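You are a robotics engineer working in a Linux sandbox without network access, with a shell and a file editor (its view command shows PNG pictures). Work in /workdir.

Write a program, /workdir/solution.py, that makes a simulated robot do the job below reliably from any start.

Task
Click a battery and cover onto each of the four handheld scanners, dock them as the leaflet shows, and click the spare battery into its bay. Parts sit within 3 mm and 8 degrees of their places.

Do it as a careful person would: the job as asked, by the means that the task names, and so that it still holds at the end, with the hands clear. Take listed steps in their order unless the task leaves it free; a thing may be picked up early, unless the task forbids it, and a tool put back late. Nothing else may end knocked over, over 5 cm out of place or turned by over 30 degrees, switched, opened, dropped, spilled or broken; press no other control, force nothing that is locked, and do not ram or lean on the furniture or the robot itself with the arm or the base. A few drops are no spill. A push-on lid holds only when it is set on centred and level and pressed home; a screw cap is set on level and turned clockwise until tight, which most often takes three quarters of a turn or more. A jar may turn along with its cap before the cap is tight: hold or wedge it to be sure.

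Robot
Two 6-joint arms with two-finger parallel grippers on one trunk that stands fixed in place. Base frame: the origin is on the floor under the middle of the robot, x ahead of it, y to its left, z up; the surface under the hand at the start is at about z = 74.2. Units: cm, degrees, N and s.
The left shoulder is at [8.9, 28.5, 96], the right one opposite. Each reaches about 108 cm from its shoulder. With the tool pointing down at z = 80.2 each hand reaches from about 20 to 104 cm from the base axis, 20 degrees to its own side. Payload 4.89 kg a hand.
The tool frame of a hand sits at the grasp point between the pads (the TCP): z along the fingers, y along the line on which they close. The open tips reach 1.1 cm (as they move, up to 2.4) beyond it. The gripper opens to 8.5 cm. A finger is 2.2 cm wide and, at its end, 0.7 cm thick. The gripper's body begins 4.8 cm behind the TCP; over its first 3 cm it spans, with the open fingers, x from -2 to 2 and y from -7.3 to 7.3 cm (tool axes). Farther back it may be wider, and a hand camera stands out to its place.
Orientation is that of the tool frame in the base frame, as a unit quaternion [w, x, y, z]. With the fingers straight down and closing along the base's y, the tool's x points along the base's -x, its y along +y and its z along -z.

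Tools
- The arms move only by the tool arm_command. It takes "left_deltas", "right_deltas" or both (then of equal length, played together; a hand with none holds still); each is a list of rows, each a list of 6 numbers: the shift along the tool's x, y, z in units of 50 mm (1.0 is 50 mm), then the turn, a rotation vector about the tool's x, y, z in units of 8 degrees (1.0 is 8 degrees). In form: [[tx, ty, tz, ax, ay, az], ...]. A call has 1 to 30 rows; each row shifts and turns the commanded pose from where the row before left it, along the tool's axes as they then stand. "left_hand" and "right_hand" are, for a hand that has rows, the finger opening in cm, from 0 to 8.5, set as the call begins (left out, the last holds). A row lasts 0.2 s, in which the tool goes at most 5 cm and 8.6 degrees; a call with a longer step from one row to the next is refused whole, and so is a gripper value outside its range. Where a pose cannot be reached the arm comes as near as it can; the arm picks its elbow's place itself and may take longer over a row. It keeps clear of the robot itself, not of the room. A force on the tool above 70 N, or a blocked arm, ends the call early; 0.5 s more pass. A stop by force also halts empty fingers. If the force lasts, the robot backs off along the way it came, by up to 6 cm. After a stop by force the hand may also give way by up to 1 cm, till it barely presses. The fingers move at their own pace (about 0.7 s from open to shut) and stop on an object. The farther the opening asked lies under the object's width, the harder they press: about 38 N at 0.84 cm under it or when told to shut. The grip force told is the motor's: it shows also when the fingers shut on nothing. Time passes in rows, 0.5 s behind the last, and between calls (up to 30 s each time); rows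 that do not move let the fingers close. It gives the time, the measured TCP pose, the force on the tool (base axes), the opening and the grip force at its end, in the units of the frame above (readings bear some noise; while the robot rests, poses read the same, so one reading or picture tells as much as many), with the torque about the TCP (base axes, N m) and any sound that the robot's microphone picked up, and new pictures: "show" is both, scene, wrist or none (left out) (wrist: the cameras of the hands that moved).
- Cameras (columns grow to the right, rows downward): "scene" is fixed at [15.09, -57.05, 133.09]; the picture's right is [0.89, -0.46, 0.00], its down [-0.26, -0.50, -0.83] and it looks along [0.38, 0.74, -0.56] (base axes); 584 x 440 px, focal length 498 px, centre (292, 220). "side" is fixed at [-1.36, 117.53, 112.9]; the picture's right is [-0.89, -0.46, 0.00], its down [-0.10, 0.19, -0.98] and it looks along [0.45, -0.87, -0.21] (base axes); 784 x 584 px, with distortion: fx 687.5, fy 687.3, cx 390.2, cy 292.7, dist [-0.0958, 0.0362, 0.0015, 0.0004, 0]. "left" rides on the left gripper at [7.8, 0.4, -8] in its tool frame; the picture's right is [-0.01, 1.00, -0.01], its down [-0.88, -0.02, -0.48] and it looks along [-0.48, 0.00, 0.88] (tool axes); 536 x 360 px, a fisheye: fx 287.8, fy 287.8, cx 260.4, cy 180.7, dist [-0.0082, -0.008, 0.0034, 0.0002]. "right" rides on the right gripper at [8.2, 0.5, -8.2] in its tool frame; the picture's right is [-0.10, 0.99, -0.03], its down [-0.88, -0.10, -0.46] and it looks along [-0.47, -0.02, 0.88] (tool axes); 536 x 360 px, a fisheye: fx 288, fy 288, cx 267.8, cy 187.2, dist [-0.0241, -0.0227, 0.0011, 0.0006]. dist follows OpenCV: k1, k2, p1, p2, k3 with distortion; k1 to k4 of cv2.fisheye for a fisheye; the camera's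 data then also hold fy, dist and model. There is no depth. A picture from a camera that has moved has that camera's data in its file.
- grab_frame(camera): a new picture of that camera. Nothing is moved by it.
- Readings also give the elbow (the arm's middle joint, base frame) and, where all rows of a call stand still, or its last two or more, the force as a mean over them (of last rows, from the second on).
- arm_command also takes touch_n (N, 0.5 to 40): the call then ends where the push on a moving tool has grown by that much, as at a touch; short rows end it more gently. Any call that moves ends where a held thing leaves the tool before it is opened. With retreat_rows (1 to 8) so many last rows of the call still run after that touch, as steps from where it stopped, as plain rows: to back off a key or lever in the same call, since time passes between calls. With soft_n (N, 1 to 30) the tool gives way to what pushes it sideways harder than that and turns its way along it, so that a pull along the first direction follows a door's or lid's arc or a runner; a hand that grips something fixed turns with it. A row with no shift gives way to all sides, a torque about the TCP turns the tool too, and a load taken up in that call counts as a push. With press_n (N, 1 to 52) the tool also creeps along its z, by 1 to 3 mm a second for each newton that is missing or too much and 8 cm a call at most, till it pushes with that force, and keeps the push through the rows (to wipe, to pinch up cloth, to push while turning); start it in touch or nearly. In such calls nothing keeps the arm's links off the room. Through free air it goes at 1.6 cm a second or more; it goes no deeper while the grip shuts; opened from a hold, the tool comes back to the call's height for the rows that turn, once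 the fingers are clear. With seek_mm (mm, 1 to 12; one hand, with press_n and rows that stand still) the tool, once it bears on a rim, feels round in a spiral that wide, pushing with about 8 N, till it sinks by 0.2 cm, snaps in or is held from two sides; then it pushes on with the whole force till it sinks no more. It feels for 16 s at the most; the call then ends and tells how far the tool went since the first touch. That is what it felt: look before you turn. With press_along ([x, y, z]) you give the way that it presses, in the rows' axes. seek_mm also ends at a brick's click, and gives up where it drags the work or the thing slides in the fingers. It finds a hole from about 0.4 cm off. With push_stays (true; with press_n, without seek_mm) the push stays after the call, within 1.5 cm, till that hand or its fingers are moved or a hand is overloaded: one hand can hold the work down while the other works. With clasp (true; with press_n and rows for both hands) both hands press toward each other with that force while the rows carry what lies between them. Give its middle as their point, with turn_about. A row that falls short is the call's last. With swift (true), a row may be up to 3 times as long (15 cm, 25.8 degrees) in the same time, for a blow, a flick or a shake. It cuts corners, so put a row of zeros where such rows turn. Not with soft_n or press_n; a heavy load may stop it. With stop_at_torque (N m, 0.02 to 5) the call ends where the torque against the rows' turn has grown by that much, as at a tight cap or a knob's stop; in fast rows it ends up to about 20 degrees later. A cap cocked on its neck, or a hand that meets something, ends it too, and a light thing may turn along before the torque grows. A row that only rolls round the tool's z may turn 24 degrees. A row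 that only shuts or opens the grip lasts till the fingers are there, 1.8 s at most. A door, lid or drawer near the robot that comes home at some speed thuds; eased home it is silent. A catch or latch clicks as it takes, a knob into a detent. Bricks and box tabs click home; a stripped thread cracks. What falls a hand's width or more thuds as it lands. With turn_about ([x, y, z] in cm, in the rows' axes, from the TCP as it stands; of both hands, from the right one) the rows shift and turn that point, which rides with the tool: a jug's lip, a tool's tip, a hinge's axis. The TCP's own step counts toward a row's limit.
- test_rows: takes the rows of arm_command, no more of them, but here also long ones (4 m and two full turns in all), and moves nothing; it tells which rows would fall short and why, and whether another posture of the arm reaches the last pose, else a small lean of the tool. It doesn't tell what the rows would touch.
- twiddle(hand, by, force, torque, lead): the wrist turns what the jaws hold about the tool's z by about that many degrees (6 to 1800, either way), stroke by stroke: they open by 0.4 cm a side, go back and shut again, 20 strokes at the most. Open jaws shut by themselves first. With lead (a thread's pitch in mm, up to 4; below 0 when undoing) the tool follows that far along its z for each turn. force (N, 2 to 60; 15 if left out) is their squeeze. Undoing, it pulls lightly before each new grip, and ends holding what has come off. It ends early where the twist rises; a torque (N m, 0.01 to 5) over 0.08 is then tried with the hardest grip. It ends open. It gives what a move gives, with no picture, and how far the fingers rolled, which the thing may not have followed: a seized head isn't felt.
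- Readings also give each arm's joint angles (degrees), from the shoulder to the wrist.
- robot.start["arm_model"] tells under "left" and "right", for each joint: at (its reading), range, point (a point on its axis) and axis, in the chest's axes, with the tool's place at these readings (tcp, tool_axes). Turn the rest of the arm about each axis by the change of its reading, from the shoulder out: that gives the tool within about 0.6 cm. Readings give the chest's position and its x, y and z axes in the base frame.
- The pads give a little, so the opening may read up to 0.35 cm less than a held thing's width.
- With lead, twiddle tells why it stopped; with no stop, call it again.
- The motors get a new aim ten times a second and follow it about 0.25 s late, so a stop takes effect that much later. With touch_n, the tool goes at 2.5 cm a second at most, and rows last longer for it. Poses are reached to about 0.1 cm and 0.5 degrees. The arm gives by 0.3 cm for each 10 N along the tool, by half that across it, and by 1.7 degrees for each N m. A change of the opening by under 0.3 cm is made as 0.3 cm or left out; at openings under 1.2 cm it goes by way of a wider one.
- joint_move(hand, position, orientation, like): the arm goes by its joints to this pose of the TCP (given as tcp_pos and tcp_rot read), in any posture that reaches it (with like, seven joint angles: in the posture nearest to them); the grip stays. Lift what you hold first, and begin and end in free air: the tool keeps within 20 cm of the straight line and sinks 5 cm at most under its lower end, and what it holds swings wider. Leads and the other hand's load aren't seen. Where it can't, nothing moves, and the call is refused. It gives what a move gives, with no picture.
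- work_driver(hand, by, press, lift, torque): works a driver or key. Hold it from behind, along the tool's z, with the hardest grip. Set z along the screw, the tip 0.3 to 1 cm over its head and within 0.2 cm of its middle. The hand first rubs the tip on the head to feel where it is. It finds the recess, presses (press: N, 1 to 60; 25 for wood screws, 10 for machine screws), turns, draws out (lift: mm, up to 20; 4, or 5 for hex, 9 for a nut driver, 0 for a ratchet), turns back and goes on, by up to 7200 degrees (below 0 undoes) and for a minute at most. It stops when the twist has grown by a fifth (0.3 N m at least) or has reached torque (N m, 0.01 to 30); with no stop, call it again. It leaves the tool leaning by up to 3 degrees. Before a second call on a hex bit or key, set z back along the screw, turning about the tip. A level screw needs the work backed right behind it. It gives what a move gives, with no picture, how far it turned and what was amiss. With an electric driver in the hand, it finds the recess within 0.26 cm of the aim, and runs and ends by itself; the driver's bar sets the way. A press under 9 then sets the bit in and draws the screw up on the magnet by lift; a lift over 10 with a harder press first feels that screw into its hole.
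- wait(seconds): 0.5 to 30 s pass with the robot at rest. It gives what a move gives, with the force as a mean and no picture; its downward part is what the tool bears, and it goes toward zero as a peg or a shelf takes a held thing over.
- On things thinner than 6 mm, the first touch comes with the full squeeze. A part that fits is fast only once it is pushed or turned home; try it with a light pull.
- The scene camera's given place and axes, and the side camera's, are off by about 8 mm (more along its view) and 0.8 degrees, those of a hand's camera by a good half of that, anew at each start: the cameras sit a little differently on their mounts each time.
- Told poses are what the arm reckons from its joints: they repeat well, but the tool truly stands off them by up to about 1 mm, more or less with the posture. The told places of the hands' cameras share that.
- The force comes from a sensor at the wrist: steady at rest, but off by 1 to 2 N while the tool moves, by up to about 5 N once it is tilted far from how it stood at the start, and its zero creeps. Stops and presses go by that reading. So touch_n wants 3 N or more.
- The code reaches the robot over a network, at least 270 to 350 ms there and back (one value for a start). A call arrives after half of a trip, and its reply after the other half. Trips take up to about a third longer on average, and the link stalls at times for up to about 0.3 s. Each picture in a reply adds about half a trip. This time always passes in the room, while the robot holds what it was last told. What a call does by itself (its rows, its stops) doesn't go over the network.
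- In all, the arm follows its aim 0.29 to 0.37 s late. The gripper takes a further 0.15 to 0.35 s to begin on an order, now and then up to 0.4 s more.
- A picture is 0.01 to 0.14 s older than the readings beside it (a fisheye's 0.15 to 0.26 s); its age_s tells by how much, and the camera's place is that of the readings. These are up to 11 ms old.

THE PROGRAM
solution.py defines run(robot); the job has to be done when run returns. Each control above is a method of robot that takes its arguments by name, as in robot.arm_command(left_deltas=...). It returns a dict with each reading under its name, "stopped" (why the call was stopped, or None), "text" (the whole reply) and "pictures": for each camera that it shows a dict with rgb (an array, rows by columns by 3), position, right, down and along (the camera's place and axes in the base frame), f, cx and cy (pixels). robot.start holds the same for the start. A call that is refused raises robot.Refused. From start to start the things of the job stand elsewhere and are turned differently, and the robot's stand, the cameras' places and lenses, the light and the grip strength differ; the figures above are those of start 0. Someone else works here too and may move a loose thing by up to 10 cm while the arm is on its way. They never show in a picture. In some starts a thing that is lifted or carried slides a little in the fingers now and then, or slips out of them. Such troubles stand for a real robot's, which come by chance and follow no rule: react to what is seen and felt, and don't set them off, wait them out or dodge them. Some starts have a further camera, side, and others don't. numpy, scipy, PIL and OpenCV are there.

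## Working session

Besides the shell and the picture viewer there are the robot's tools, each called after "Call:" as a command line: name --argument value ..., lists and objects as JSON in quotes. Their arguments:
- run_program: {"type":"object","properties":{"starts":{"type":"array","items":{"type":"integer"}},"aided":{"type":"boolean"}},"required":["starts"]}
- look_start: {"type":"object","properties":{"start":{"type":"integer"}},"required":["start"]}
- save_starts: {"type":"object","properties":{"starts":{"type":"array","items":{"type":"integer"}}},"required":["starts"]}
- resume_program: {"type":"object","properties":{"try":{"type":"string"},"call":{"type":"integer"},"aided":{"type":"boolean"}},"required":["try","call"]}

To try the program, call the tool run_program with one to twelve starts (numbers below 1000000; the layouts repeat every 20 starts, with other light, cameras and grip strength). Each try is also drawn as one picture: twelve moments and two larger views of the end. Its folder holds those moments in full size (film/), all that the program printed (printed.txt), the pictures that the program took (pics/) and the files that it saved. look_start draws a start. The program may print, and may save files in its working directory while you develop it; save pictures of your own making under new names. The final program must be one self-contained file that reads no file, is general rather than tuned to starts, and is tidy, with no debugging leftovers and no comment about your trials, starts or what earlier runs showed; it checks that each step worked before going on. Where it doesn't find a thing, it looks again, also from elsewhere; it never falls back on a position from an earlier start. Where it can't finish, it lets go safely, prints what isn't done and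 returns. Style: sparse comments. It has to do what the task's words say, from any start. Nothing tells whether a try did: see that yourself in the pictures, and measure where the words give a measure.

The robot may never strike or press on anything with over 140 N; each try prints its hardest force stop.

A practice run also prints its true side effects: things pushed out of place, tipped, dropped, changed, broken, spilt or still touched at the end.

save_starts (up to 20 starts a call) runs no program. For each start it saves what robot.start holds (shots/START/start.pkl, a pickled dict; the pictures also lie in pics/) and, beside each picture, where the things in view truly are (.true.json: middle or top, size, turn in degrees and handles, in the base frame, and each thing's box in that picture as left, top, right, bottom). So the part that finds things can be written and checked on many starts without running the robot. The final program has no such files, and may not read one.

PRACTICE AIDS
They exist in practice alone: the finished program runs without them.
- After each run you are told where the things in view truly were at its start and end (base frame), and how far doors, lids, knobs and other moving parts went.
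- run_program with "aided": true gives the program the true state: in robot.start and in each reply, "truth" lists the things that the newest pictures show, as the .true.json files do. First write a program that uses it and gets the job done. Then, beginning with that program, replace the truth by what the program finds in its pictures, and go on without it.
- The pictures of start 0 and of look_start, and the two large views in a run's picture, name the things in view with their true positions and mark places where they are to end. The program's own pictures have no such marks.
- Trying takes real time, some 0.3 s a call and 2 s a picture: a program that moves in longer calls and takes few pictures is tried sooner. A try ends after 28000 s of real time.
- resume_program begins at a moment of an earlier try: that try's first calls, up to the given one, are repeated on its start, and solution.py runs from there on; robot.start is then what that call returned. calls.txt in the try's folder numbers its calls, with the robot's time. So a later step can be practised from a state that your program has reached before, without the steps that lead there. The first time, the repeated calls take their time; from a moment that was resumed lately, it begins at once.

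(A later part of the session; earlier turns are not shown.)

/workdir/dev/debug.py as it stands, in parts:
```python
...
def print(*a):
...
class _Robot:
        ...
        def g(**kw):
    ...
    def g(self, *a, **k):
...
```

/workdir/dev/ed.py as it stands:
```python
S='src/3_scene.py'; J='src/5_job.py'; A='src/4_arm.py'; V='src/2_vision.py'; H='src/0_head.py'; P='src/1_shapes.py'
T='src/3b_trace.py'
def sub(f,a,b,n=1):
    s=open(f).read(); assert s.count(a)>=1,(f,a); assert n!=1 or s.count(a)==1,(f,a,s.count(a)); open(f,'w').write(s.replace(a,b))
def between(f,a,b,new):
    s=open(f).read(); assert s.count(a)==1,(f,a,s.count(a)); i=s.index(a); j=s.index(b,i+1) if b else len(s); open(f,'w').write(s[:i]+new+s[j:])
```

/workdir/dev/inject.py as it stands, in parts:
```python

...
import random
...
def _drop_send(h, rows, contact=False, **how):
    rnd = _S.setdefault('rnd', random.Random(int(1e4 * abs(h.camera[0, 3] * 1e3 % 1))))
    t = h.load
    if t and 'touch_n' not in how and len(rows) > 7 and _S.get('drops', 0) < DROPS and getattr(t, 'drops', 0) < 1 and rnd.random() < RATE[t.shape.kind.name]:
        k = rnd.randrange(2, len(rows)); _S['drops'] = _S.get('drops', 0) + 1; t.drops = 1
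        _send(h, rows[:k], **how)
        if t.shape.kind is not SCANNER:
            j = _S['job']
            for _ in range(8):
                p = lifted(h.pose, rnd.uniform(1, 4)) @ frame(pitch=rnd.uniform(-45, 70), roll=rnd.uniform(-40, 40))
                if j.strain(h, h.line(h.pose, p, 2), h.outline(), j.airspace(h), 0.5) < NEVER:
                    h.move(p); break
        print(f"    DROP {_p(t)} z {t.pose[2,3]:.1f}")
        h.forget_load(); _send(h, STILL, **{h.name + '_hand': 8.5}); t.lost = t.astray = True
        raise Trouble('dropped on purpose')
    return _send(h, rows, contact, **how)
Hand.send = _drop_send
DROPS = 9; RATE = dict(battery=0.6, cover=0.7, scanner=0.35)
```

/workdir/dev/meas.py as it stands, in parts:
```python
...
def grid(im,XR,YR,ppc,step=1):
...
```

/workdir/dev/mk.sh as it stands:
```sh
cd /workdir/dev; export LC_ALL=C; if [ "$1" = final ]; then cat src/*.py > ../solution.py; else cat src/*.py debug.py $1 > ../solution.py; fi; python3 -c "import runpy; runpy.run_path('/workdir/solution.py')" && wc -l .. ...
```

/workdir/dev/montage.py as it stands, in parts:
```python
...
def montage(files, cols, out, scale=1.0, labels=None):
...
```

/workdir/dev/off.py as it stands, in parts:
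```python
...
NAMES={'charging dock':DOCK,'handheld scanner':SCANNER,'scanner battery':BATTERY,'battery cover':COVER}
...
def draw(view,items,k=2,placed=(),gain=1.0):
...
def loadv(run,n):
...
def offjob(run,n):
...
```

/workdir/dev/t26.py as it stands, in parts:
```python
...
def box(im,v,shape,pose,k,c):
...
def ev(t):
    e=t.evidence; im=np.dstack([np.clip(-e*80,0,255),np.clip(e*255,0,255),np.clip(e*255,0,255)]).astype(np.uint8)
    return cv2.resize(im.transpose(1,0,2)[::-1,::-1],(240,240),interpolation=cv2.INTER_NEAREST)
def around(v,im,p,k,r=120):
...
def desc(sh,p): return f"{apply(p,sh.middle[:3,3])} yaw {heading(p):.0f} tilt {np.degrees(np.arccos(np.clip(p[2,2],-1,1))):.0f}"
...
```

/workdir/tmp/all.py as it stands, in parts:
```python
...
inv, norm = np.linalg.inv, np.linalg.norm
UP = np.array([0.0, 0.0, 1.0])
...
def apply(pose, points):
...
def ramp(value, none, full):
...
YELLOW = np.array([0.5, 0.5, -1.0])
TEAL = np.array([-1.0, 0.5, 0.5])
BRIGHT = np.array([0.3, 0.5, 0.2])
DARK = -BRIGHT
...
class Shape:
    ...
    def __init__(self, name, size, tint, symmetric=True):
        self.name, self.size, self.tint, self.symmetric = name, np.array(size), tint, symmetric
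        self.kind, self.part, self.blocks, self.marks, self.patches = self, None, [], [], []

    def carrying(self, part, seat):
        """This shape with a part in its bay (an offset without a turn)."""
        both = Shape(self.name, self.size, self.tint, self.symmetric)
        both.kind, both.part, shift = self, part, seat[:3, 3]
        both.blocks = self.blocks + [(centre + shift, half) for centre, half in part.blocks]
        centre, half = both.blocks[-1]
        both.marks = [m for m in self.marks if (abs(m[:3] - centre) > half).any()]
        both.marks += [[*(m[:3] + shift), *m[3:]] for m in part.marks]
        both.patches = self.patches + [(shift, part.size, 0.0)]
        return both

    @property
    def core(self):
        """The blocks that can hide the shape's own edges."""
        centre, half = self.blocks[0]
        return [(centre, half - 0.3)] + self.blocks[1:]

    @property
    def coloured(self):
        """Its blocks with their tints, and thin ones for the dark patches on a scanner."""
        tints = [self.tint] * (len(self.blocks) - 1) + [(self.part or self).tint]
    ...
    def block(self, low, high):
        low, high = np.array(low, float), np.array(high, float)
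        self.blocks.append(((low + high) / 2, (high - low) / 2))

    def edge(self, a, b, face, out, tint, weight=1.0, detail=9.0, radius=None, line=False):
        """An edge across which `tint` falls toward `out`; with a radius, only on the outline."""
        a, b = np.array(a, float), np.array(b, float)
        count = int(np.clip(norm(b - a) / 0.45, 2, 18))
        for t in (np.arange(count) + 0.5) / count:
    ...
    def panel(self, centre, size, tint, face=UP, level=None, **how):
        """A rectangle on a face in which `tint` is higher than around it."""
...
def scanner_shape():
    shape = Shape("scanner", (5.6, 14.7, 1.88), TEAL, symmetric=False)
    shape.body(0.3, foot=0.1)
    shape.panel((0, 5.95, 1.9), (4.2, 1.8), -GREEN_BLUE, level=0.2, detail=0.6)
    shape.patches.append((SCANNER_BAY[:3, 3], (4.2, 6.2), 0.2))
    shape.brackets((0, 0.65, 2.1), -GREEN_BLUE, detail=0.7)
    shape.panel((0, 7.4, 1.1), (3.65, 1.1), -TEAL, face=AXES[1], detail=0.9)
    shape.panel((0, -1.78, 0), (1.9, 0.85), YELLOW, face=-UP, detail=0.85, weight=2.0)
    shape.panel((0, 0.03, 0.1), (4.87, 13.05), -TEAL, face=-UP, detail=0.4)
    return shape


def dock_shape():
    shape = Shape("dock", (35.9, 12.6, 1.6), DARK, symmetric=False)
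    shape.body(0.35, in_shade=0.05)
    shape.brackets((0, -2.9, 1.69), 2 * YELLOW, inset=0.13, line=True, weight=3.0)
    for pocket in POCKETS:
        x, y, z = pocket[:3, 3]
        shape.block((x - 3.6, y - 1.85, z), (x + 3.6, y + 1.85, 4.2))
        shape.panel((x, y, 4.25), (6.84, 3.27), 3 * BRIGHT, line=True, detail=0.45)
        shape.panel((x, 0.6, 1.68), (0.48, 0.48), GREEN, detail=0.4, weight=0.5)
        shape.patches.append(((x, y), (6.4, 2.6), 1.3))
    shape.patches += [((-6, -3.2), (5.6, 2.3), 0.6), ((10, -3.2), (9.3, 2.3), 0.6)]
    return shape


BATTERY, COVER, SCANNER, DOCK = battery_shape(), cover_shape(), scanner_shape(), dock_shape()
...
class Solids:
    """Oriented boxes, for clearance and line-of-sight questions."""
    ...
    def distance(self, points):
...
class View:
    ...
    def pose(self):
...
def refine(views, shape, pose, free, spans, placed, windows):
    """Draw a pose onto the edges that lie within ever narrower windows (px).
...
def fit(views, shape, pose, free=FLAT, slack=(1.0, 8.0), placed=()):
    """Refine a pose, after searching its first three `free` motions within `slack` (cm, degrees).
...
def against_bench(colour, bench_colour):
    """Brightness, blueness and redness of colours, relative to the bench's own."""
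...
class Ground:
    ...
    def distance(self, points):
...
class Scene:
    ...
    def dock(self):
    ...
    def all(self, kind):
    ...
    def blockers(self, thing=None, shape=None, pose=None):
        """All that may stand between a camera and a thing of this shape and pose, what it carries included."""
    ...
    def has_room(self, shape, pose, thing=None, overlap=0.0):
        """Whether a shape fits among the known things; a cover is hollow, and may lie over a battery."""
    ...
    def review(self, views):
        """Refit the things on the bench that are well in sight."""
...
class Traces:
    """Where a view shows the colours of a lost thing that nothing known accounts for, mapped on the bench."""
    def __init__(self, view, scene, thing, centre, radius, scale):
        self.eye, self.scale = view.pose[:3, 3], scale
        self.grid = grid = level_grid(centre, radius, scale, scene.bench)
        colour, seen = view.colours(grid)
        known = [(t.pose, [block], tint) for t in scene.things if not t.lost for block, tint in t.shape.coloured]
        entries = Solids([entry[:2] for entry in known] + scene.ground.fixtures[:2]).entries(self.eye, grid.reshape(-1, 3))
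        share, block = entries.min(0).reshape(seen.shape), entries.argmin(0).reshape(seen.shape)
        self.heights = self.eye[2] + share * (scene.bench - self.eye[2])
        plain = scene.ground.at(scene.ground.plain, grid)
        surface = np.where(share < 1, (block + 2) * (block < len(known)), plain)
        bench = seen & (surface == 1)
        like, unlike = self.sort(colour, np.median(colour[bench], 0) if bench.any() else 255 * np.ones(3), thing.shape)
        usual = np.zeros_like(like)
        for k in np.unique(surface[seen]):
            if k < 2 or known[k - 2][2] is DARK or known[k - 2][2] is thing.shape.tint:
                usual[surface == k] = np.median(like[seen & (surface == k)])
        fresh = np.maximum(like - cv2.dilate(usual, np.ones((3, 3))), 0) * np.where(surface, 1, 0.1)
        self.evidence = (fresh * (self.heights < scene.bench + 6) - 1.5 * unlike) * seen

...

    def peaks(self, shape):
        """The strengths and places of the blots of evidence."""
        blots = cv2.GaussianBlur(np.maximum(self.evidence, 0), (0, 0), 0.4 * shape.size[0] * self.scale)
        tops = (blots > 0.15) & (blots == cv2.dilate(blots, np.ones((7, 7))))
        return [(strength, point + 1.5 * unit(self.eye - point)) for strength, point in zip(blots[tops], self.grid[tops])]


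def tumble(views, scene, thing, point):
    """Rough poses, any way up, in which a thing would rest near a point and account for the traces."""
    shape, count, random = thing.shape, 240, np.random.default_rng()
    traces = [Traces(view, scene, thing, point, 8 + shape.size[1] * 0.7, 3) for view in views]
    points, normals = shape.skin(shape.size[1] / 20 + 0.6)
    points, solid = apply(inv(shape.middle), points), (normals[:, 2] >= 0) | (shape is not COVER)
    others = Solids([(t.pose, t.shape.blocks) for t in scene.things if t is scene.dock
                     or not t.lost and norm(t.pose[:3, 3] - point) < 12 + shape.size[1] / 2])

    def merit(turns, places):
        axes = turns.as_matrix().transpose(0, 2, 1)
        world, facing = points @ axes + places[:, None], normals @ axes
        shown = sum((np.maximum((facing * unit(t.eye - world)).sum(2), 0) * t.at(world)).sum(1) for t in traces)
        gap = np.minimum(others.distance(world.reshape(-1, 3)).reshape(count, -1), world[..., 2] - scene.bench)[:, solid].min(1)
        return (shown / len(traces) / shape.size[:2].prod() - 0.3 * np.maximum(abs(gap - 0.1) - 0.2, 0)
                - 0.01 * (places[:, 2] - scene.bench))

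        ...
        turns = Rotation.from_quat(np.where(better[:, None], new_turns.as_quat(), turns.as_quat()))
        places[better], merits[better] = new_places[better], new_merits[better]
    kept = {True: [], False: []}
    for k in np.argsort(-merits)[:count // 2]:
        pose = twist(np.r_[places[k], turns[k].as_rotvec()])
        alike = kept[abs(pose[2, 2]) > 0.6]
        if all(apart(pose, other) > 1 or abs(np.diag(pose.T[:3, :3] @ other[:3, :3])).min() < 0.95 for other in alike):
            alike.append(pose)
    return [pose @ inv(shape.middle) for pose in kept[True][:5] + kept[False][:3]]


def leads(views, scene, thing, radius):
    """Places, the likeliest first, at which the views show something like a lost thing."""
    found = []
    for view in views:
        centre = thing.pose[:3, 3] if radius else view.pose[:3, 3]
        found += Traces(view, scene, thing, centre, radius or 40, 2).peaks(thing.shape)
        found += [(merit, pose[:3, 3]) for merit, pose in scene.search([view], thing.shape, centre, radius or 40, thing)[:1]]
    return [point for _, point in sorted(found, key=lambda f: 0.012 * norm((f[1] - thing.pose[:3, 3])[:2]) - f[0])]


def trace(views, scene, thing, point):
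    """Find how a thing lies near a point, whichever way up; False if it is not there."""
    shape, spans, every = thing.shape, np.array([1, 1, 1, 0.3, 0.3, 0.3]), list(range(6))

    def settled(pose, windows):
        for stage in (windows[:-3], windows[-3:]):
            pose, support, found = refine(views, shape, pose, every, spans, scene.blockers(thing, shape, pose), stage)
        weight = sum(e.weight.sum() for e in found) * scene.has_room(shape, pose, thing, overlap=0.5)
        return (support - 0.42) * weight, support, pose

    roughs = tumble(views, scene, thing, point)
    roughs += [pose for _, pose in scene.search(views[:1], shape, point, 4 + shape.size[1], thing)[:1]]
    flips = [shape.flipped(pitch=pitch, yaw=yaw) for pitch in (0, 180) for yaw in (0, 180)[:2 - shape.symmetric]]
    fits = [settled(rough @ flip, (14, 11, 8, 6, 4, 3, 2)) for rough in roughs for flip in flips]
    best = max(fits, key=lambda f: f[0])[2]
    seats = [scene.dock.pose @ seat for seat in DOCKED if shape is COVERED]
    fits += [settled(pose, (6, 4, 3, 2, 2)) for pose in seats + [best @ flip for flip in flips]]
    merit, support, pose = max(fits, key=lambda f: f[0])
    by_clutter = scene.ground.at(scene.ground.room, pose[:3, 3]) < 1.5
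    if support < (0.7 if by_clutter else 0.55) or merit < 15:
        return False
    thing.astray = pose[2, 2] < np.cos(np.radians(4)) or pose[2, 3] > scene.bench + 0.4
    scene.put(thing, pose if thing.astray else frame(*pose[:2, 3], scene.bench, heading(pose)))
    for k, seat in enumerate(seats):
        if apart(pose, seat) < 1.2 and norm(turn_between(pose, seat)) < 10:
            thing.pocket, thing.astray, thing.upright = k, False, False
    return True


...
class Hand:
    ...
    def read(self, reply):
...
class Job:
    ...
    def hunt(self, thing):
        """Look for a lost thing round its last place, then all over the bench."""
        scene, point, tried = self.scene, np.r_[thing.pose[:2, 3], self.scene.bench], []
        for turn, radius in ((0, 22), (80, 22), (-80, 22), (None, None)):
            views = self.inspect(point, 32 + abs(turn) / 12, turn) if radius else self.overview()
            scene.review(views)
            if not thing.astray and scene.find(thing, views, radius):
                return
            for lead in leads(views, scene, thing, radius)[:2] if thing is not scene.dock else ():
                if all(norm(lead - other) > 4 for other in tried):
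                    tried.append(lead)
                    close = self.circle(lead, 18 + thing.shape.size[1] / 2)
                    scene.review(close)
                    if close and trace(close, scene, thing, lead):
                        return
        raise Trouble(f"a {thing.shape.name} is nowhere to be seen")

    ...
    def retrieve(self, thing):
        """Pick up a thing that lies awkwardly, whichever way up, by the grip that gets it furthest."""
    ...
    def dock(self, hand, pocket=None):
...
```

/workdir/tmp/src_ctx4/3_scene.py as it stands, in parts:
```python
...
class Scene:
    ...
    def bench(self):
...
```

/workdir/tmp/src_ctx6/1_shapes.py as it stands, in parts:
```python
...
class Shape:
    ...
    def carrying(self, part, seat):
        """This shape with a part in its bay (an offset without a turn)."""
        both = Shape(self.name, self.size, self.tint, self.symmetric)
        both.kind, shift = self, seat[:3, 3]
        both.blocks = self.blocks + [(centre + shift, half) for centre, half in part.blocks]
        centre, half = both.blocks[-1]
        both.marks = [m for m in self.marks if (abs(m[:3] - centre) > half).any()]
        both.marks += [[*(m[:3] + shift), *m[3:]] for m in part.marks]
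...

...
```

View /workdir/tmp/m1.png

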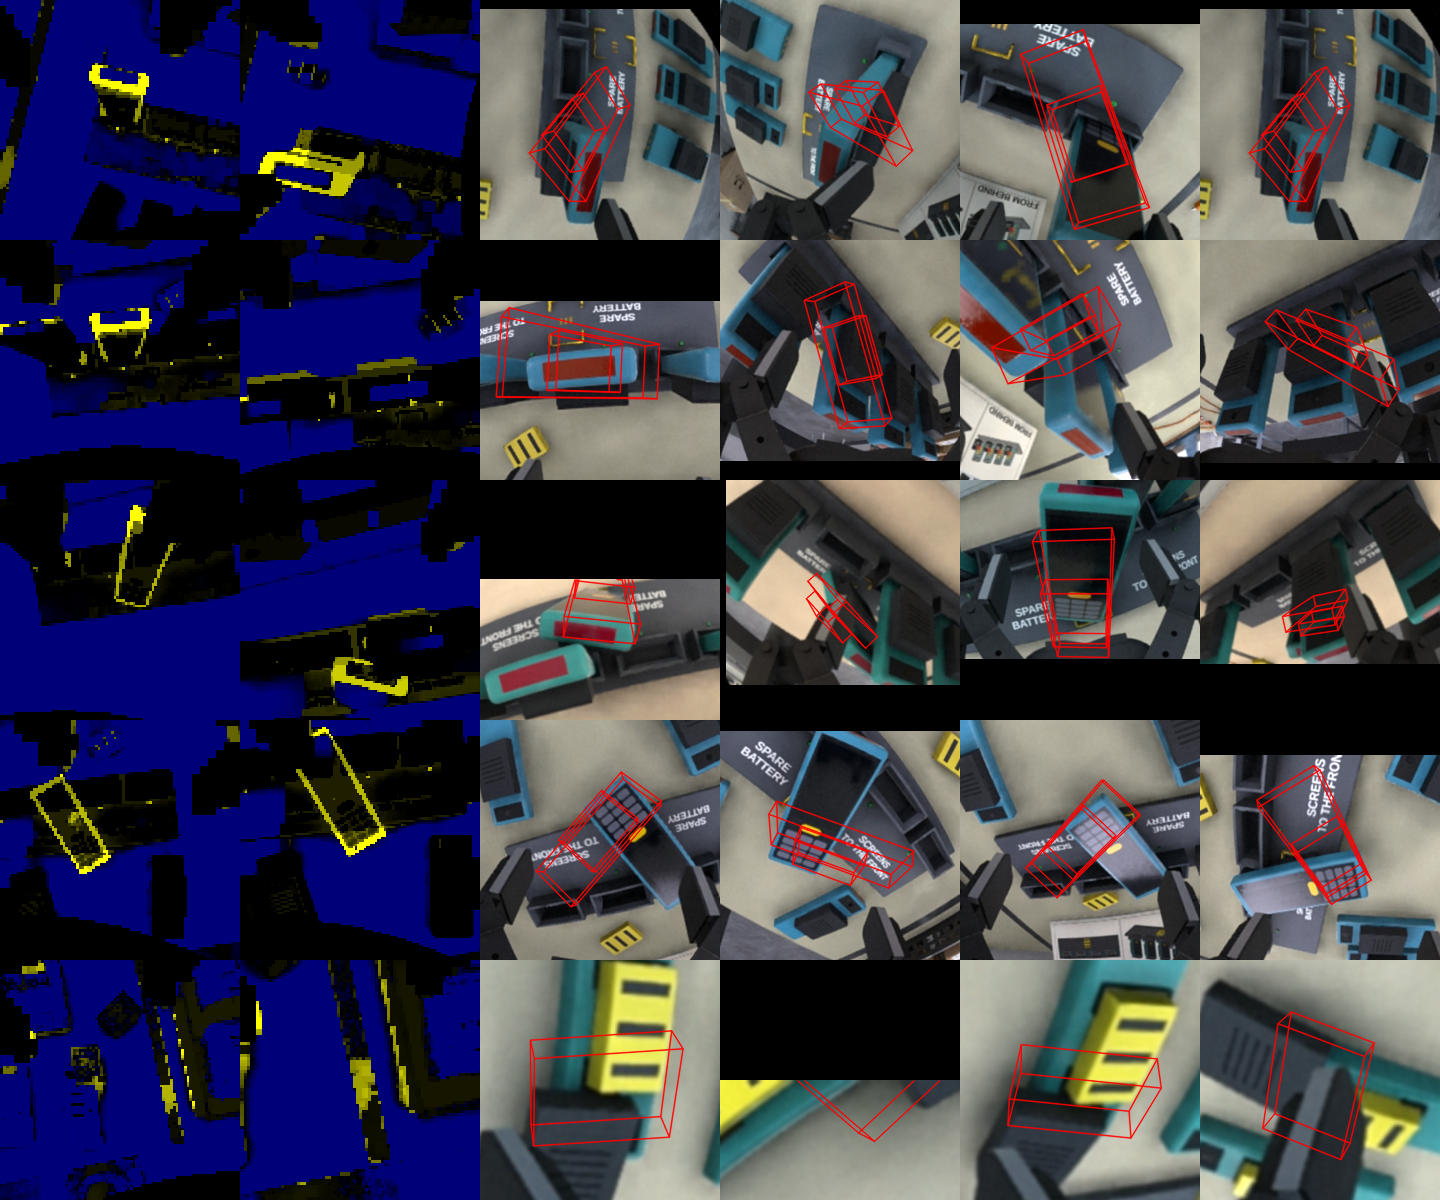

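```bash
cd /workdir/dev && cat t35.py; python3 - <<'EOF'
from ed import *
sub(P,'''        self.kind, self.part, self.blocks, self.marks, self.patches = self, None, [], [], []
''','''        self.kind, self.blocks, self.coloured, self.marks, self.patches = self, [], [], [], []
''')
sub(P,'''        both.kind, both.part, shift = self, part, seat[:3, 3]
        both.blocks = self.blocks + [(centre + shift, half) for centre, half in part.blocks]
        centre, half = both.blocks[-1]
''','''        both.kind, shift = self, seat[:3, 3]
        centre, half = part.blocks[0][0] + shift, part.size / 2
        both.blocks, both.coloured = self.blocks + [(centre, half)], self.coloured + [((centre, half), part.tint)]
''')
between(P,'''    @property
    def coloured''','''    @property
    def middle''','')
sub(P,'''        self.blocks.append(((low + high) / 2, (high - low) / 2))
''','''        self.blocks.append(((low + high) / 2, (high - low) / 2))
        self.coloured.append((self.blocks[-1], self.tint))

    def inlay(self, centre, size):
        self.coloured.append(((np.array(centre), np.array(size) / 2 + 0.15), DARK))
''')
sub(P,'''face=-UP, detail=0.4)
''','''face=-UP, detail=0.4)
    shape.inlay((0, 5.95, 1.88), (4.2, 1.8, 0.3))
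    shape.inlay((0, 0.65, 1.88), (4.2, 6.2, 0.3))
    shape.inlay((0, 0, 0), (4.5, 12.7, 0))
''')
between(T,'''        like, unlike = self.sort(''','''    def peaks''','''        self.evidence = []
        for like, unlike in self.sort(colour, np.median(colour[bench], 0) if bench.any() else 255 * np.ones(3), thing.shape):
            usual = np.zeros_like(like)
            for k in np.unique(surface[seen]):
                if k < 2 or known[k - 2][2] is DARK or known[k - 2][2] is thing.shape.tint:
                    usual[surface == k] = np.median(like[seen & (surface == k)])
            fresh = np.maximum(like - cv2.dilate(usual, np.ones((3, 3))), 0) * np.where(surface, 1, 0.1)
            self.evidence.append((fresh * (self.heights < scene.bench + 6) - 1.5 * unlike) * seen)
        self.evidence = np.array(self.evidence)

    def sort(self, colour, bench_colour, shape):
        """How surely each colour is the shape's, and how surely it is not; a scanner's dark parts come second."""
        def purity(c, tint):
            return c @ tint / (c.mean(-1) + 12)

        def closed(layer, width):
            return cv2.morphologyEx(layer.astype(np.float32), cv2.MORPH_CLOSE, np.ones((int(width * self.scale) | 1,) * 2))

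        yellow, teal = (ramp(purity(colour, tint) - max(purity(bench_colour, tint), 0), 0.12, 0.3) for tint in (YELLOW, TEAL))
        light = np.maximum(closed(colour @ BRIGHT, 9), 0.7 * bench_colour @ BRIGHT)
        shade = colour @ BRIGHT / light + np.maximum(yellow, teal)
        if shape.kind is BATTERY:
            return [(closed(yellow, 1), 1 - closed(yellow, 1))]
        dark, pale = ramp(shade, 0.8, 0.4), ramp(shade, 0.6, 0.8)
        if shape.kind is COVER:
            return [(1 - closed(1 - dark, 1), pale)]
        benchlike = pale * ramp(np.hypot(*against_bench(colour, bench_colour)[1:]), 0.14, 0.07)
        rimmed, broad = closed(teal, 5.5), 1 - closed(1 - teal, 1.2)
        return [(teal, 0.3 * (1 - closed(teal, 1.5)) + 0.7 * benchlike),
                (np.maximum(0.7 * rimmed, 0.4 * dark) * (1 - broad), benchlike + 0.3 * broad)]

    def at(self, points, layers):
        """The evidence for points in space; none where they would be hidden."""
        way = points - self.eye
        hits = self.eye[:2] + way[..., :2] * ((self.grid[0, 0, 2] - self.eye[2]) / way[..., 2:])
        x, y = np.moveaxis(np.rint((hits - self.grid[0, 0, :2]) * self.scale).astype(int), -1, 0).clip(0, len(self.grid) - 1)
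        return self.evidence[layers, y, x] * (points[..., 2] > self.heights[y, x] - 0.7)

''')
sub(T,'np.maximum(self.evidence, 0), (0, 0)','np.maximum(self.evidence.max(0), 0), (0, 0)')
sub(T,'point, 8 + shape.size[1] * 0.7, 3)','point, 2.2 * shape.size[1], 3)')
sub(T,'''    points, solid = apply(''','''    layers = sum((abs(points - centre) < half + 0.01).all(1) for (centre, half), tint in shape.coloured if tint is not shape.tint)
    points, solid = apply(''')
sub(T,'t.at(world)','t.at(world, np.minimum(layers, 1))')
s=open('t26.py').read().replace('e=t.evidence;','e=t.evidence[-1];'); open('t26.py','w').write(s)
sub(T,'''    fits += [settled(pose, (6, 4, 3, 2, 2)) for pose in seats + [best @ flip for flip in flips]]
''','''    docked = [fit(views, shape, seat, (2, 3, 0), (0.7, 6), scene.blockers(thing, shape, seat))[0] for seat in seats]
    fits += [settled(pose, (6, 4, 3, 2, 2)) for pose in docked + [best @ flip for flip in flips]]
''')
EOF
export OMP_NUM_THREADS=1; python3 t31.py 027_start245:57:58,59,60,57 027_start253:144:145,146,147,148,144 027_start256:175:176,177,178,179,175 027_start253:90:91,92,93,94,90 027_start256:34:35,36,37,38,34
```

```text
from t26 import *
# replay all traces of runs
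ok=bad=0
for d in sorted(glob.glob('../runs/'+sys.argv[1])):
    r=d[8:]; nf=0
    for l in open(d+'/log.txt'):
        m=re.match(r'\s+TRACE v(\d+)-(\d+) at (\S+),(\S+) (\w+) (\w+)\(([-\d.]+),([-\d.]+),\S+ z (\S+) tilt (\d+)',l)
        if not m or (len(sys.argv)>2 and m[6]!=sys.argv[2]): continue
        nf=nf+1 if m[5]=='False' else 0
        if nf>7: continue
        L=[loadv(r,n) for n in range(int(m[1]),int(m[2])+1)]; V=[v for v,s in L]; sc=L[0][1]; th=next(t for t in sc.things if t.lost)
        for t,s in zip(sc.things,V[0].d.get('astray',[])): t.astray=s
        sc.review(V); res=trace(V,sc,th,np.array([float(m[3]),float(m[4]),sc.bench+1]))
        same=res==(m[5]=='True') and (not res or norm(th.pose[:3,3]-(float(m[7]),float(m[8]),float(m[9])+sc.bench))<.4)
        ok+=same; bad+=not same
        if not same or not res: print(r,m[1],m[5],m[6],m[7],m[8],m[9],m[10],'->',res,res and desc(th.shape,th.pose),flush=True)
print(ok,bad)
027_start245:57:58,59,60,57 drop [ 78.93 -12.52] leads [[85.0, -13.5], [70.6, 8.6]]
     [ 77.36 -12.38  81.28] yaw 75 tilt 132
     [ 75.36 -16.16  77.57] yaw -15 tilt 26
     [ 77.96 -13.37  82.53] yaw 87 tilt 113
   False None [ 79.85 -12.72  86.8 ] yaw 77 tilt 90 truth [80.5, -13.0, 82.4] 77.0 95 6.5s
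027_start253:144:145,146,147,148,144 drop [68.38 23.27] leads [[74.4, 24.7]]
     [67.23 19.54 80.15] yaw 120 tilt 138
     [67.17 19.3  79.86] yaw -41 tilt 168
     [68.3  22.22 82.45] yaw 95 tilt 108
   True 1 [69.78 23.3  82.06] yaw 97 tilt 95 truth [69.9, 23.4, 82.1] 97.0 95 8.5s
027_start256:175:176,177,178,179,175 drop [63.05 18.12] leads [[64.8, 16.2], [77.3, 15.3]]
     [65.78 16.08 82.  ] yaw 62 tilt 128
     [66.65 15.51 74.47] yaw 31 tilt 0
     [65.54 15.06 82.79] yaw 53 tilt 115
   True None [66.39 15.44 81.87] yaw 76 tilt 122 truth [66.6, 15.5, 81.7] 76.0 122 8.9s
027_start253:90:91,92,93,94,90 drop [62.2  10.49] leads [[60.1, 16.3], [70.2, 24.0], [83.4, -10.8]]
     [63.8  17.45 78.02] yaw -58 tilt 170
     [62.77 19.4  78.02] yaw 135 tilt 165
     [61.55 19.52 77.92] yaw 169 tilt 123
   True None [63.8  18.18 77.89] yaw 120 tilt 173 truth [63.9, 18.3, 77.7] 120.0 173 8.2s
027_start256:34:35,36,37,38,34 drop [ 55.   -12.03] leads [[52.0, -20.7], [76.1, 3.4]]
     [56.56 -4.17 75.42] yaw 4 tilt 34
     [ 66.17 -24.67  76.66] yaw 86 tilt 42
     [57.04 -5.67 76.6 ] yaw 89 tilt 86
   True None [57.27 -6.28 75.81] yaw 97 tilt 20 truth [57.3, -6.2, 75.8] 97.0 19 3.4s
```

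```bash
cd /workdir/dev && python3 - <<'EOF'
from ed import *
sub(J,'trace(close, scene, thing, lead)','trace(close + views, scene, thing, lead)')
s=open('t35.py').read().replace("for n in range(int(m[1]),int(m[2])+1)]","for n in [*range(int(m[1]),int(m[2])+1),int(m[1])-1]]").replace("nf>7","nf>3"); open('t35.py','w').write(s)
EOF
export OMP_NUM_THREADS=1; python3 t31.py 027_start245:57:58,57 | tail -1; grep -c TRACE ../runs/02[5-7]*/log.txt ../runs/033*/log.txt | grep -v ':0' | tr '\n' ' '
(python3 t35.py '02[56]*' > ../tmp/a.txt 2>&1 & python3 t35.py '027*' > ../tmp/b.txt 2>&1; wait); cat ../tmp/a.txt ../tmp/b.txt
```

```text
   True 0 [ 80.26 -12.92  82.29] yaw 76 tilt 95 truth [80.5, -13.0, 82.4] 77.0 95 3.8s
../runs/025_start240/log.txt:5 ../runs/025_start242/log.txt:60 ../runs/025_start243/log.txt:4 ../runs/025_start244/log.txt:14 ../runs/025_start245/log.txt:3 ../runs/025_start246/log.txt:12 ../runs/025_start247/log.txt:5 ../runs/025_start250/log.txt:5 ../runs/026_start240/log.txt:6 ../runs/026_start242/log.txt:6 ../runs/026_start243/log.txt:22 ../runs/026_start244/log.txt:49 ../runs/026_start245/log.txt:14 ../runs/026_start246/log.txt:42 ../runs/026_start247/log.txt:37 ../runs/026_start250/log.txt:10 ../runs/027_start245/log.txt:38 ../runs/027_start246/log.txt:26 ../runs/027_start248/log.txt:13 ../runs/027_start249/log.txt:14 ../runs/027_start251/log.txt:18 ../runs/027_start253/log.txt:54 ../runs/027_start256/log.txt:56 ../runs/027_start258/log.txt:4 ../runs/033_start261/log.txt:1 ../runs/033_start265/log.txt:10 ../runs/033_start269/log.txt:2 
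Still running in the background as job /tmp/bash_jobs.1000/fc731c48723a (pid 6889).
```

```bash
cd /workdir/tmp; cat a.txt b.txt | grep -v "False.*-> False" | sed 's/_start/:/' | cut -c1-120; cat a.txt b.txt | grep "False.*-> False" | awk '{print $1,$2,$4}' | sed 's/_start/:/' | tr '\n' ';'
```

```text
025:242 58 True COVER 75.4 20.1 3.0 24 -> False False
025:242 66 False COVER 66.4 16.5 10.0 16 -> True [66.12 16.42 76.2 ] yaw -174 tilt 23
025:242 70 False COVER 66.4 16.5 10.0 16 -> True [66.14 16.42 76.21] yaw 6 tilt 23
025:242 87 True COVER 45.6 25.7 3.3 93 -> True [66.15 16.41 76.18] yaw 6 tilt 23
025:242 96 False COVER 45.6 25.7 3.3 93 -> True [66.13 16.4  76.2 ] yaw -174 tilt 22
025:244 33 False BATTERY 58.4 14.7 8.9 53 -> True [58.1  18.78 76.37] yaw 32 tilt 90
025:244 44 False BATTERY 58.4 14.7 8.9 53 -> True [58.13 18.78 76.37] yaw 176 tilt 90
025:244 54 False BATTERY 58.4 14.7 8.9 53 -> True [70.63 16.92 75.24] yaw 64 tilt 179
025:246 98 True COVER 46.5 -8.6 1.6 176 -> True [46.51 -8.04 73.99] yaw 94 tilt 180
025:250 25 True BATTERY 68.5 -22.9 1.7 157 -> True [ 68.17 -22.86  75.01] yaw -4 tilt 179
026:243 73 False COVER 75.8 7.4 8.3 52 -> True [76.35  7.92 77.3 ] yaw 107 tilt 26
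026:243 78 False COVER 75.8 7.4 8.3 52 -> True [71.92  5.78 77.23] yaw 101 tilt 94
026:244 221 True COVER 65.9 -49.3 2.5 141 -> False False
026:246 113 False COVERED 63.6 -11.3 16.3 90 -> True [61.25 -2.29 77.39] yaw 3 tilt 89
026:246 177 False COVERED 47.8 -2.8 0.0 0 -> True [47.02 -7.89 76.06] yaw 85 tilt 103
026:246 188 False COVERED 47.8 -2.8 0.0 0 -> True [47.02 -7.9  76.08] yaw 85 tilt 103
026:246 199 False COVERED 47.8 -2.8 0.0 0 -> True [47.02 -7.9  76.07] yaw 86 tilt 103
026:246 269 False COVERED 57.6 38.5 2.9 90 -> True [60.44 40.8  75.94] yaw -128 tilt 89
026:246 273 False COVERED 57.6 38.5 2.9 90 -> True [60.38 40.77 75.9 ] yaw -127 tilt 88
026:246 279 False COVERED 57.6 38.5 2.9 90 -> True [60.47 40.83 75.96] yaw 55 tilt 91
150 20
027:245 62 False COVERED 78.9 -12.5 13.3 90 -> True [ 81.99 -13.21  82.38] yaw 74 tilt 94
027:245 72 False COVERED 78.9 -12.5 13.3 90 -> True [ 82.02 -13.22  82.48] yaw 74 tilt 95
027:245 249 True COVERED 98.5 -16.6 5.3 92 -> False False
027:253 91 False COVERED 62.2 10.5 14.3 80 -> True [63.8  18.18 77.89] yaw 120 tilt 173
027:253 95 False COVERED 62.2 10.5 14.3 80 -> True [63.82 18.18 77.88] yaw 120 tilt 172
027:253 106 False COVERED 62.2 10.5 14.3 80 -> True [63.81 18.19 77.89] yaw 120 tilt 173
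027:253 145 False COVERED 68.4 23.3 15.5 90 -> True [69.78 23.3  82.06] yaw 97 tilt 95
027:253 149 False COVERED 68.4 23.3 15.5 90 -> True [69.79 23.28 82.06] yaw 97 tilt 95
027:253 159 False COVERED 68.4 23.3 15.5 90 -> True [69.77 23.27 82.05] yaw 97 tilt 95
027:256 176 False COVERED 63.1 18.1 15.4 88 -> True [66.39 15.44 81.87] yaw 76 tilt 122
027:256 181 False COVERED 63.1 18.1 15.4 88 -> True [66.42 15.5  81.82] yaw 76 tilt 122
027:256 186 False COVERED 63.1 18.1 15.4 88 -> True [66.43 15.48 81.85] yaw 77 tilt 122
027:256 382 True COVERED 83.8 21.1 -1.5 46 -> False False
101 13
025:242 53 COVER;025:242 55 COVER;025:242 80 COVER;025:242 92 COVER;025:242 101 COVER;025:246 58 COVER;025:246 62 COVER;025:246 72 COVER;026:243 83 COVER;026:244 98 COVER;026:244 102 COVER;026:244 107 COVER;026:244 226 COVER;026:244 230 COVER;026:244 241 COVER;026:246 117 COVERED;026:246 122 COVERED;026:247 78 COVERED;026:247 82 COVERED;026:247 91 COVERED;027:245 58 COVERED;027:256 35 COVER;027:256 39 COVER;027:256 44 COVER;
```

```bash
cd /workdir/dev; cat > t42.py <<'EOF'
from t26 import *
ims=[]
_r=refine
for a in sys.argv[1:]:
    r,n=a.split(':')
    m=next(m for l in open(f'../runs/{r}/log.txt') if (m:=re.match(rf'\s+TRACE v({n})-(\d+) at (\S+),(\S+)',l)))
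    L=[loadv(r,n) for n in [*range(int(m[1]),int(m[2])+1),int(m[1])-1]]; V=[v for v,s in L]; sc=L[0][1]; th=next(t for t in sc.things if t.lost)
    for t,s in zip(sc.things,V[0].d.get('astray',[])): t.astray=s
    pt=np.array([float(m[3]),float(m[4]),sc.bench+1])
    sc.review(V); ok=trace(V,sc,th,pt); sh=th.shape
    _,sup,f=refine(V,sh,th.pose,list(range(6)),np.array([1,1,1,.3,.3,.3]),sc.blockers(th,sh,th.pose),(2,))
    print(a,ok,desc(sh,th.pose),round(sup,2),round(sum(e.weight.sum() for e in f)),[(u['centre'],u['yaw'],u['tilt']) for u in V[0].truth if NAMES.get(u['name']) is sh.kind and norm(u['centre']-pt)<14])
    for v in (V*5)[:5]:
        k=1.6 if sh.kind is not SCANNER else 0.8; im=draw(v,[],k,gain=1.7)
        if ok: box(im,v,sh,th.pose,k,(0,255,0))
        ims.append(around(v,im,th.pose[:3,3] if ok else pt,k))
montage(ims,5,'../tmp/m1.png',1,['']*len(ims))
EOF
export OMP_NUM_THREADS=1; python3 t42.py 025_start244:54 026_start243:78 025_start242:58 026_start244:221 026_start244:98
```

```text
025_start244:54 True [70.63 16.92 75.24] yaw 64 tilt 179 0.91 82 [([70.3, 16.8, 77.1], 62.0, 135), ([78.4, 22.0, 75.3], 166.0, 0)]
026_start243:78 True [71.66  6.63 76.29] yaw -141 tilt 94 0.72 86 []
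025_start242:58 False [77.55 23.17 83.53] yaw -151 tilt 49 0.16 300 []
026_start244:221 False [ 47.05 -25.43  75.33] yaw 80 tilt 0 0.01 108 [([64.1, -37.5, 75.5], -31.0, 0), ([74.2, -38.3, 75.5], -152.0, 0)]
026_start244:98 False [ 47.05 -25.43  75.33] yaw 80 tilt 0 0.02 116 []
```

View /workdir/tmp/m1.png

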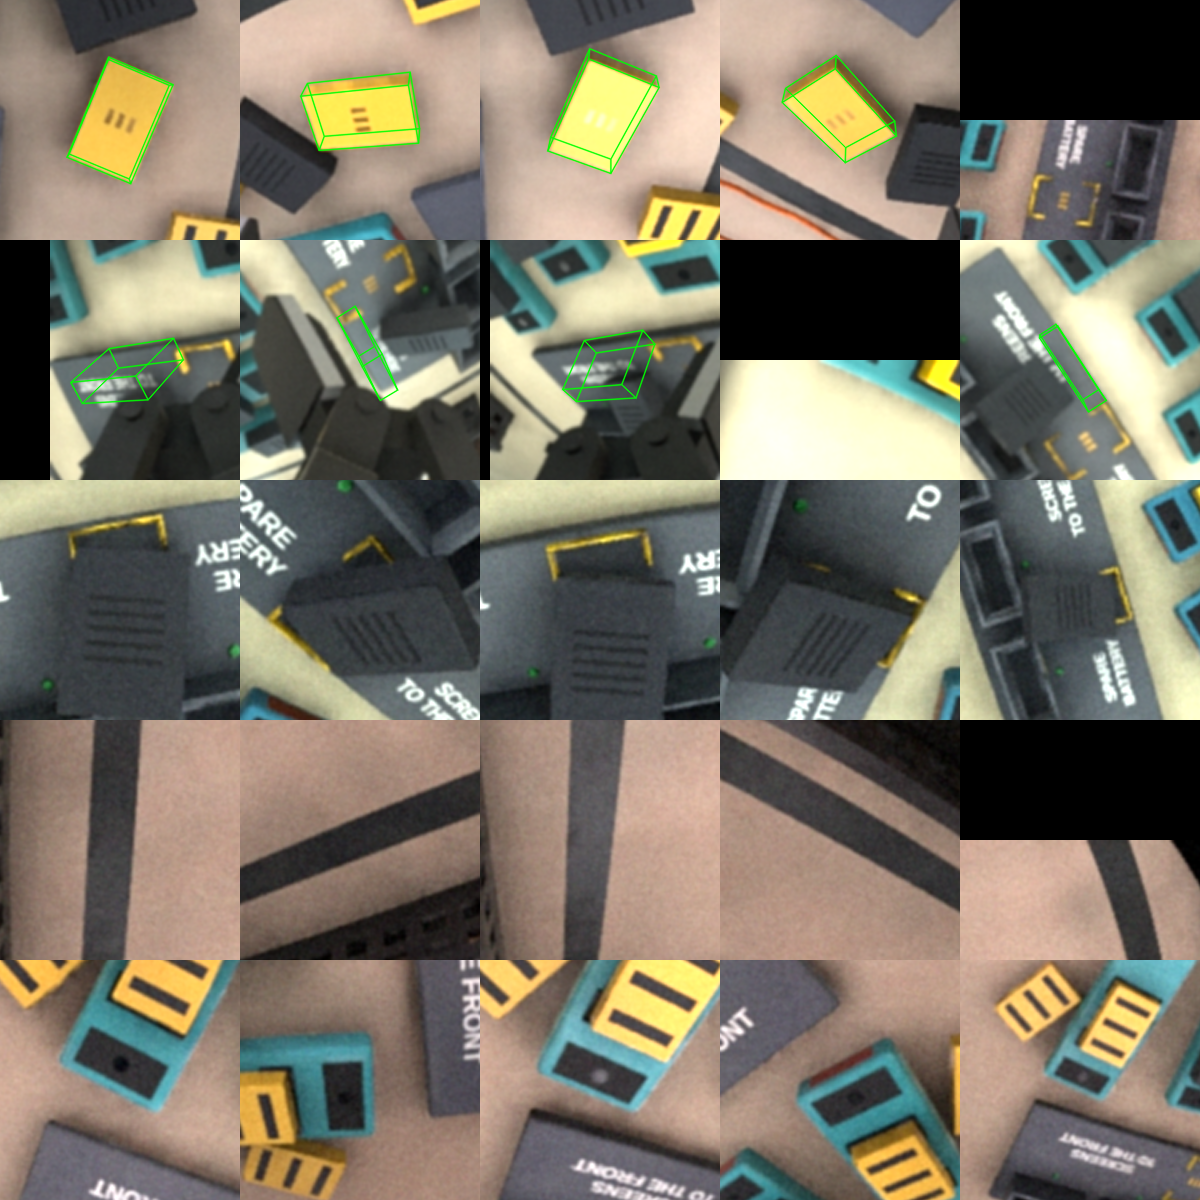

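```bash
cd /workdir/dev; cat > t43.py <<'EOF'
from t26 import *
ims=[]
for a in sys.argv[1:]:
    r,n=a.split(':'); out=[]
    m=next(m for l in open(f'../runs/{r}/log.txt') if (m:=re.match(rf'\s+TRACE v({n})-(\d+) at (\S+),(\S+)',l)))
    for rep in range(4):
        L=[loadv(r,n) for n in [*range(int(m[1]),int(m[2])+1),int(m[1])-1]]; V=[v for v,s in L]; sc=L[0][1]; th=next(t for t in sc.things if t.lost)
        for t,s in zip(sc.things,V[0].d.get('astray',[])): t.astray=s
        pt=np.array([float(m[3]),float(m[4]),sc.bench+1]); sc.review(V)
        if not rep: ims+=[ev(Traces(v,sc,th,pt,12,3)) for v in V[:2]]
        ok=trace(V,sc,th,pt); out.append(desc(th.shape,th.pose)[:20] if ok else '-')
    print(a[4:],*out,flush=True)
montage(ims,6,'../tmp/m1.png',1,['']*len(ims))
EOF
export OMP_NUM_THREADS=1; C="025_start242:53 025_start242:55 025_start242:58 025_start242:66 026_start243:73 026_start243:78 027_start256:35 027_start256:130 025_start246:58"; python3 t43.py $C > ../tmp/a.txt & sleep 3
python3 - <<'EOF'
from ed import *
sub(T,'dark, pale = ramp(shade, 0.8, 0.4), ','dark, pale = ramp(np.log(shade + 0.01), -0.2, -1.6), ')
sub(T,'''        weight = sum(e.weight.sum() for e in found) * scene.has_room(shape, pose, thing, overlap=0.5)
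        return (support - 0.42) * weight, support, pose
''','''        points = apply(pose, np.array(shape.marks)[:, :3])
        sunk = min(plate.distance(points).min(), points[:, 2].min() - scene.bench) < -0.5
        possible = not sunk and scene.has_room(shape, pose, thing, overlap=0.5)
        return (support - 0.42) * sum(e.weight.sum() for e in found) * possible, support, pose
''')
sub(T,'''list(range(6))

''','''list(range(6))
    plate = Solids([(scene.dock.pose, DOCK.blocks[:1])])

''')
EOF
sleep 8; python3 t43.py $C > ../tmp/b.txt; wait; cat ../tmp/a.txt ../tmp/b.txt
```

```text
start242:53 - - - -
start242:55 - - - -
start242:58 - [75.06 20.06 78.23]  [75.06 20.06 78.23]  -
start242:66 [66.12 16.42 76.2 ]  [66.12 16.42 76.2 ]  [66.12 16.42 76.2 ]  [66.12 16.42 76.2 ] 
start243:73 - - - [76.35  7.92 77.3 ] 
start243:78 [71.66  6.6  76.3 ]  [72.32  3.78 77.28]  - [72.7   1.63 76.36] 
start256:35 [57.27 -6.28 75.81]  - [57.27 -6.28 75.81]  [56.32 -5.35 75.18] 
start256:130 [57.28 -6.32 75.85]  [57.28 -6.32 75.85]  [57.28 -6.32 75.85]  [57.28 -6.32 75.85] 
start246:58 - - - -
start242:53 - - - -
start242:55 - - - -
start242:58 - - - -
start242:66 [66.12 16.42 76.2 ]  [66.12 16.42 76.2 ]  [66.12 16.42 76.2 ]  [66.12 16.42 76.2 ] 
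start243:73 [76.35  7.92 77.3 ]  [76.35  7.92 77.3 ]  - [76.35  7.92 77.3 ] 
start243:78 - - - -
start256:35 - [57.27 -6.28 75.81]  - [57.27 -6.28 75.81] 
start256:130 - - - -
start246:58 - - - -
```

View /workdir/tmp/m1.png

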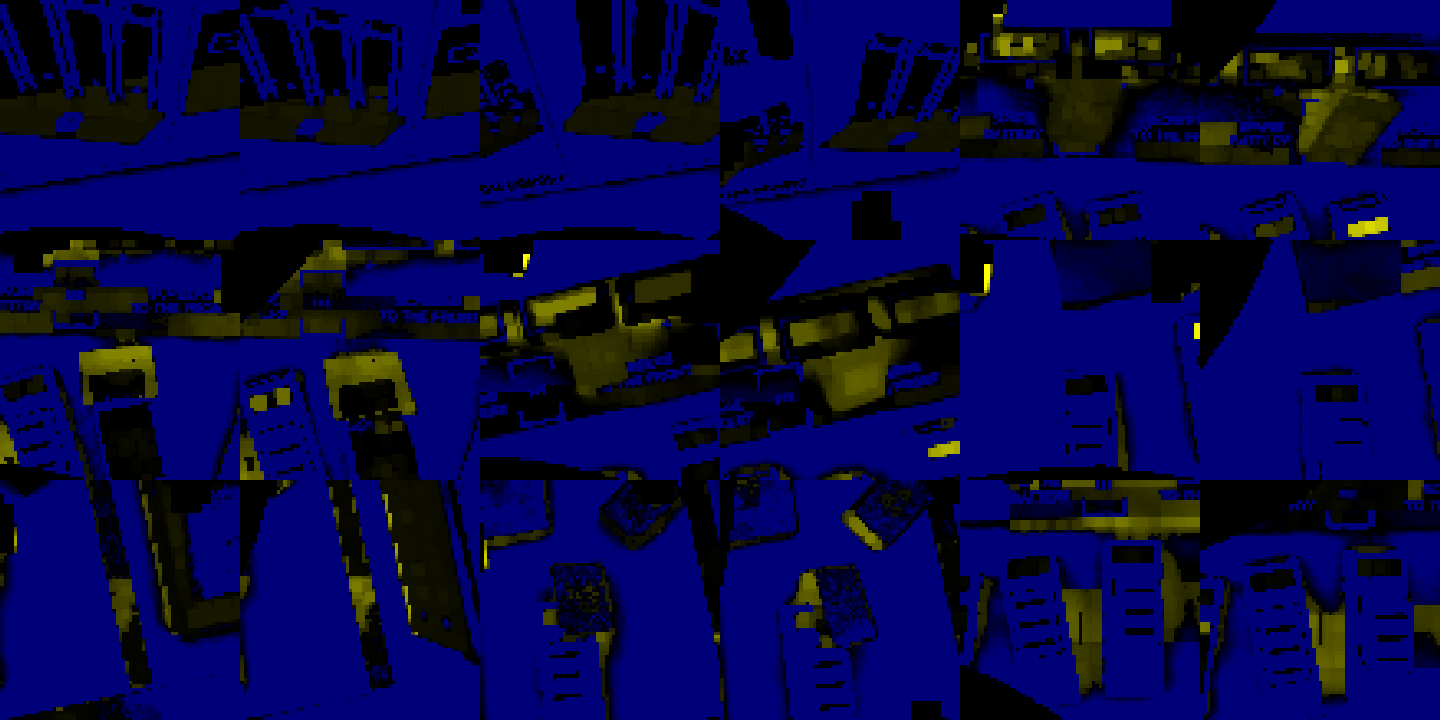

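```bash
cd /workdir/dev; python3 - <<'EOF'
from ed import *
sub(T,'''        shade = colour @ BRIGHT / light + np.maximum(yellow, teal)
''','''        same_hue = ramp(np.hypot(*against_bench(cv2.blur(colour, (3, 3)), bench_colour)[1:]), 0.14, 0.07)
        shade = colour @ BRIGHT / light * (0.7 + 0.3 * same_hue) + np.maximum(yellow, teal)
''')
sub(T,'-0.2, -1.6)','-0.2, -1.8)')
sub(T,'''        benchlike = pale * ramp(np.hypot(*against_bench(colour, bench_colour)[1:]), 0.14, 0.07)
        rimmed, broad = closed(teal, 5.5), 1 - closed(1 - teal, 1.2)
''','''        benchlike, rimmed, broad = pale * same_hue, closed(teal, 5.5), 1 - closed(1 - teal, 1.2)
''')
sub(T,'kept[True][:5] + kept[False][:3]','kept[True][:12] + kept[False][:4]')
sub(P,'''        shape.panel((x, y, 4.25)''','''        shape.inlay((x, y, 4.2), (6.2, 2.6, 0))
        shape.panel((x, y, 4.25)''')
EOF
export OMP_NUM_THREADS=1; python3 t43.py 025_start242:58 025_start242:66 026_start243:73 > ../tmp/a.txt & python3 t43.py 026_start243:78 027_start256:35 027_start256:130 025_start246:58; wait; cat ../tmp/a.txt
```

```text
start243:78 - - - -
start256:35 - [57.27 -6.28 75.81]  - -
start256:130 [57.28 -6.32 75.85]  [57.28 -6.32 75.85]  [57.28 -6.32 75.85]  [57.28 -6.32 75.85] 
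start246:58 - - - -
start242:58 [75.06 20.06 78.23]  [75.06 20.06 78.23]  [75.06 20.06 78.23]  [75.06 20.06 78.23] 
start242:66 [66.12 16.42 76.2 ]  [66.12 16.42 76.2 ]  [66.12 16.42 76.2 ]  [66.12 16.42 76.2 ] 
start243:73 [76.35  7.92 77.3 ]  [76.35  7.92 77.3 ]  - [76.35  7.92 77.3 ] 
```

```bash
cd /workdir/dev; python3 - <<'EOF'
from ed import *
sub(T,'''    found = []
    for view in views:
        centre''','''    found = [(0.25, np.r_[thing.pose[:2, 3], scene.bench])]
    for view in views:
        centre''')
s=open('inject.py').read().replace("if t.shape.kind is not SCANNER:","if t.shape.kind is not SCANNER and rnd.random() < 0.35:").replace("DROPS = 9; RATE = dict(battery=0.6, cover=0.7, scanner=0.35)","DROPS = 12; RATE = dict(battery=0.6, cover=0.6, scanner=0.35)"); open('inject.py','w').write(s)
EOF
cat > t41.py <<'EOF'
from off import *
class Stop(Exception): pass
def tr(s,h,g,*a,**k): print('travel',h.name,g[:3,3],g[:3,2],a); raise Stop
Job.travel=tr
for a in sys.argv[1:]:
    run,n=a.split(':'); j,h,v=offjob(run,int(n)); sc=j.scene
    part=next(t for t in sc.things if t.lost); part.lost=False
    t=time.time()
    try: j.retrieve(part)
    except (Stop,Trouble) as e: print(e,time.time()-t)
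EOF
OMP_NUM_THREADS=1 python3 t41.py 027_start246:149; bash mk.sh inject.py
```

```text
travel right [63.79 -7.7  83.75] [ 0.56  0.32 -0.77] (0.0,)
 1.9993727207183838
1976 ../solution.py
```

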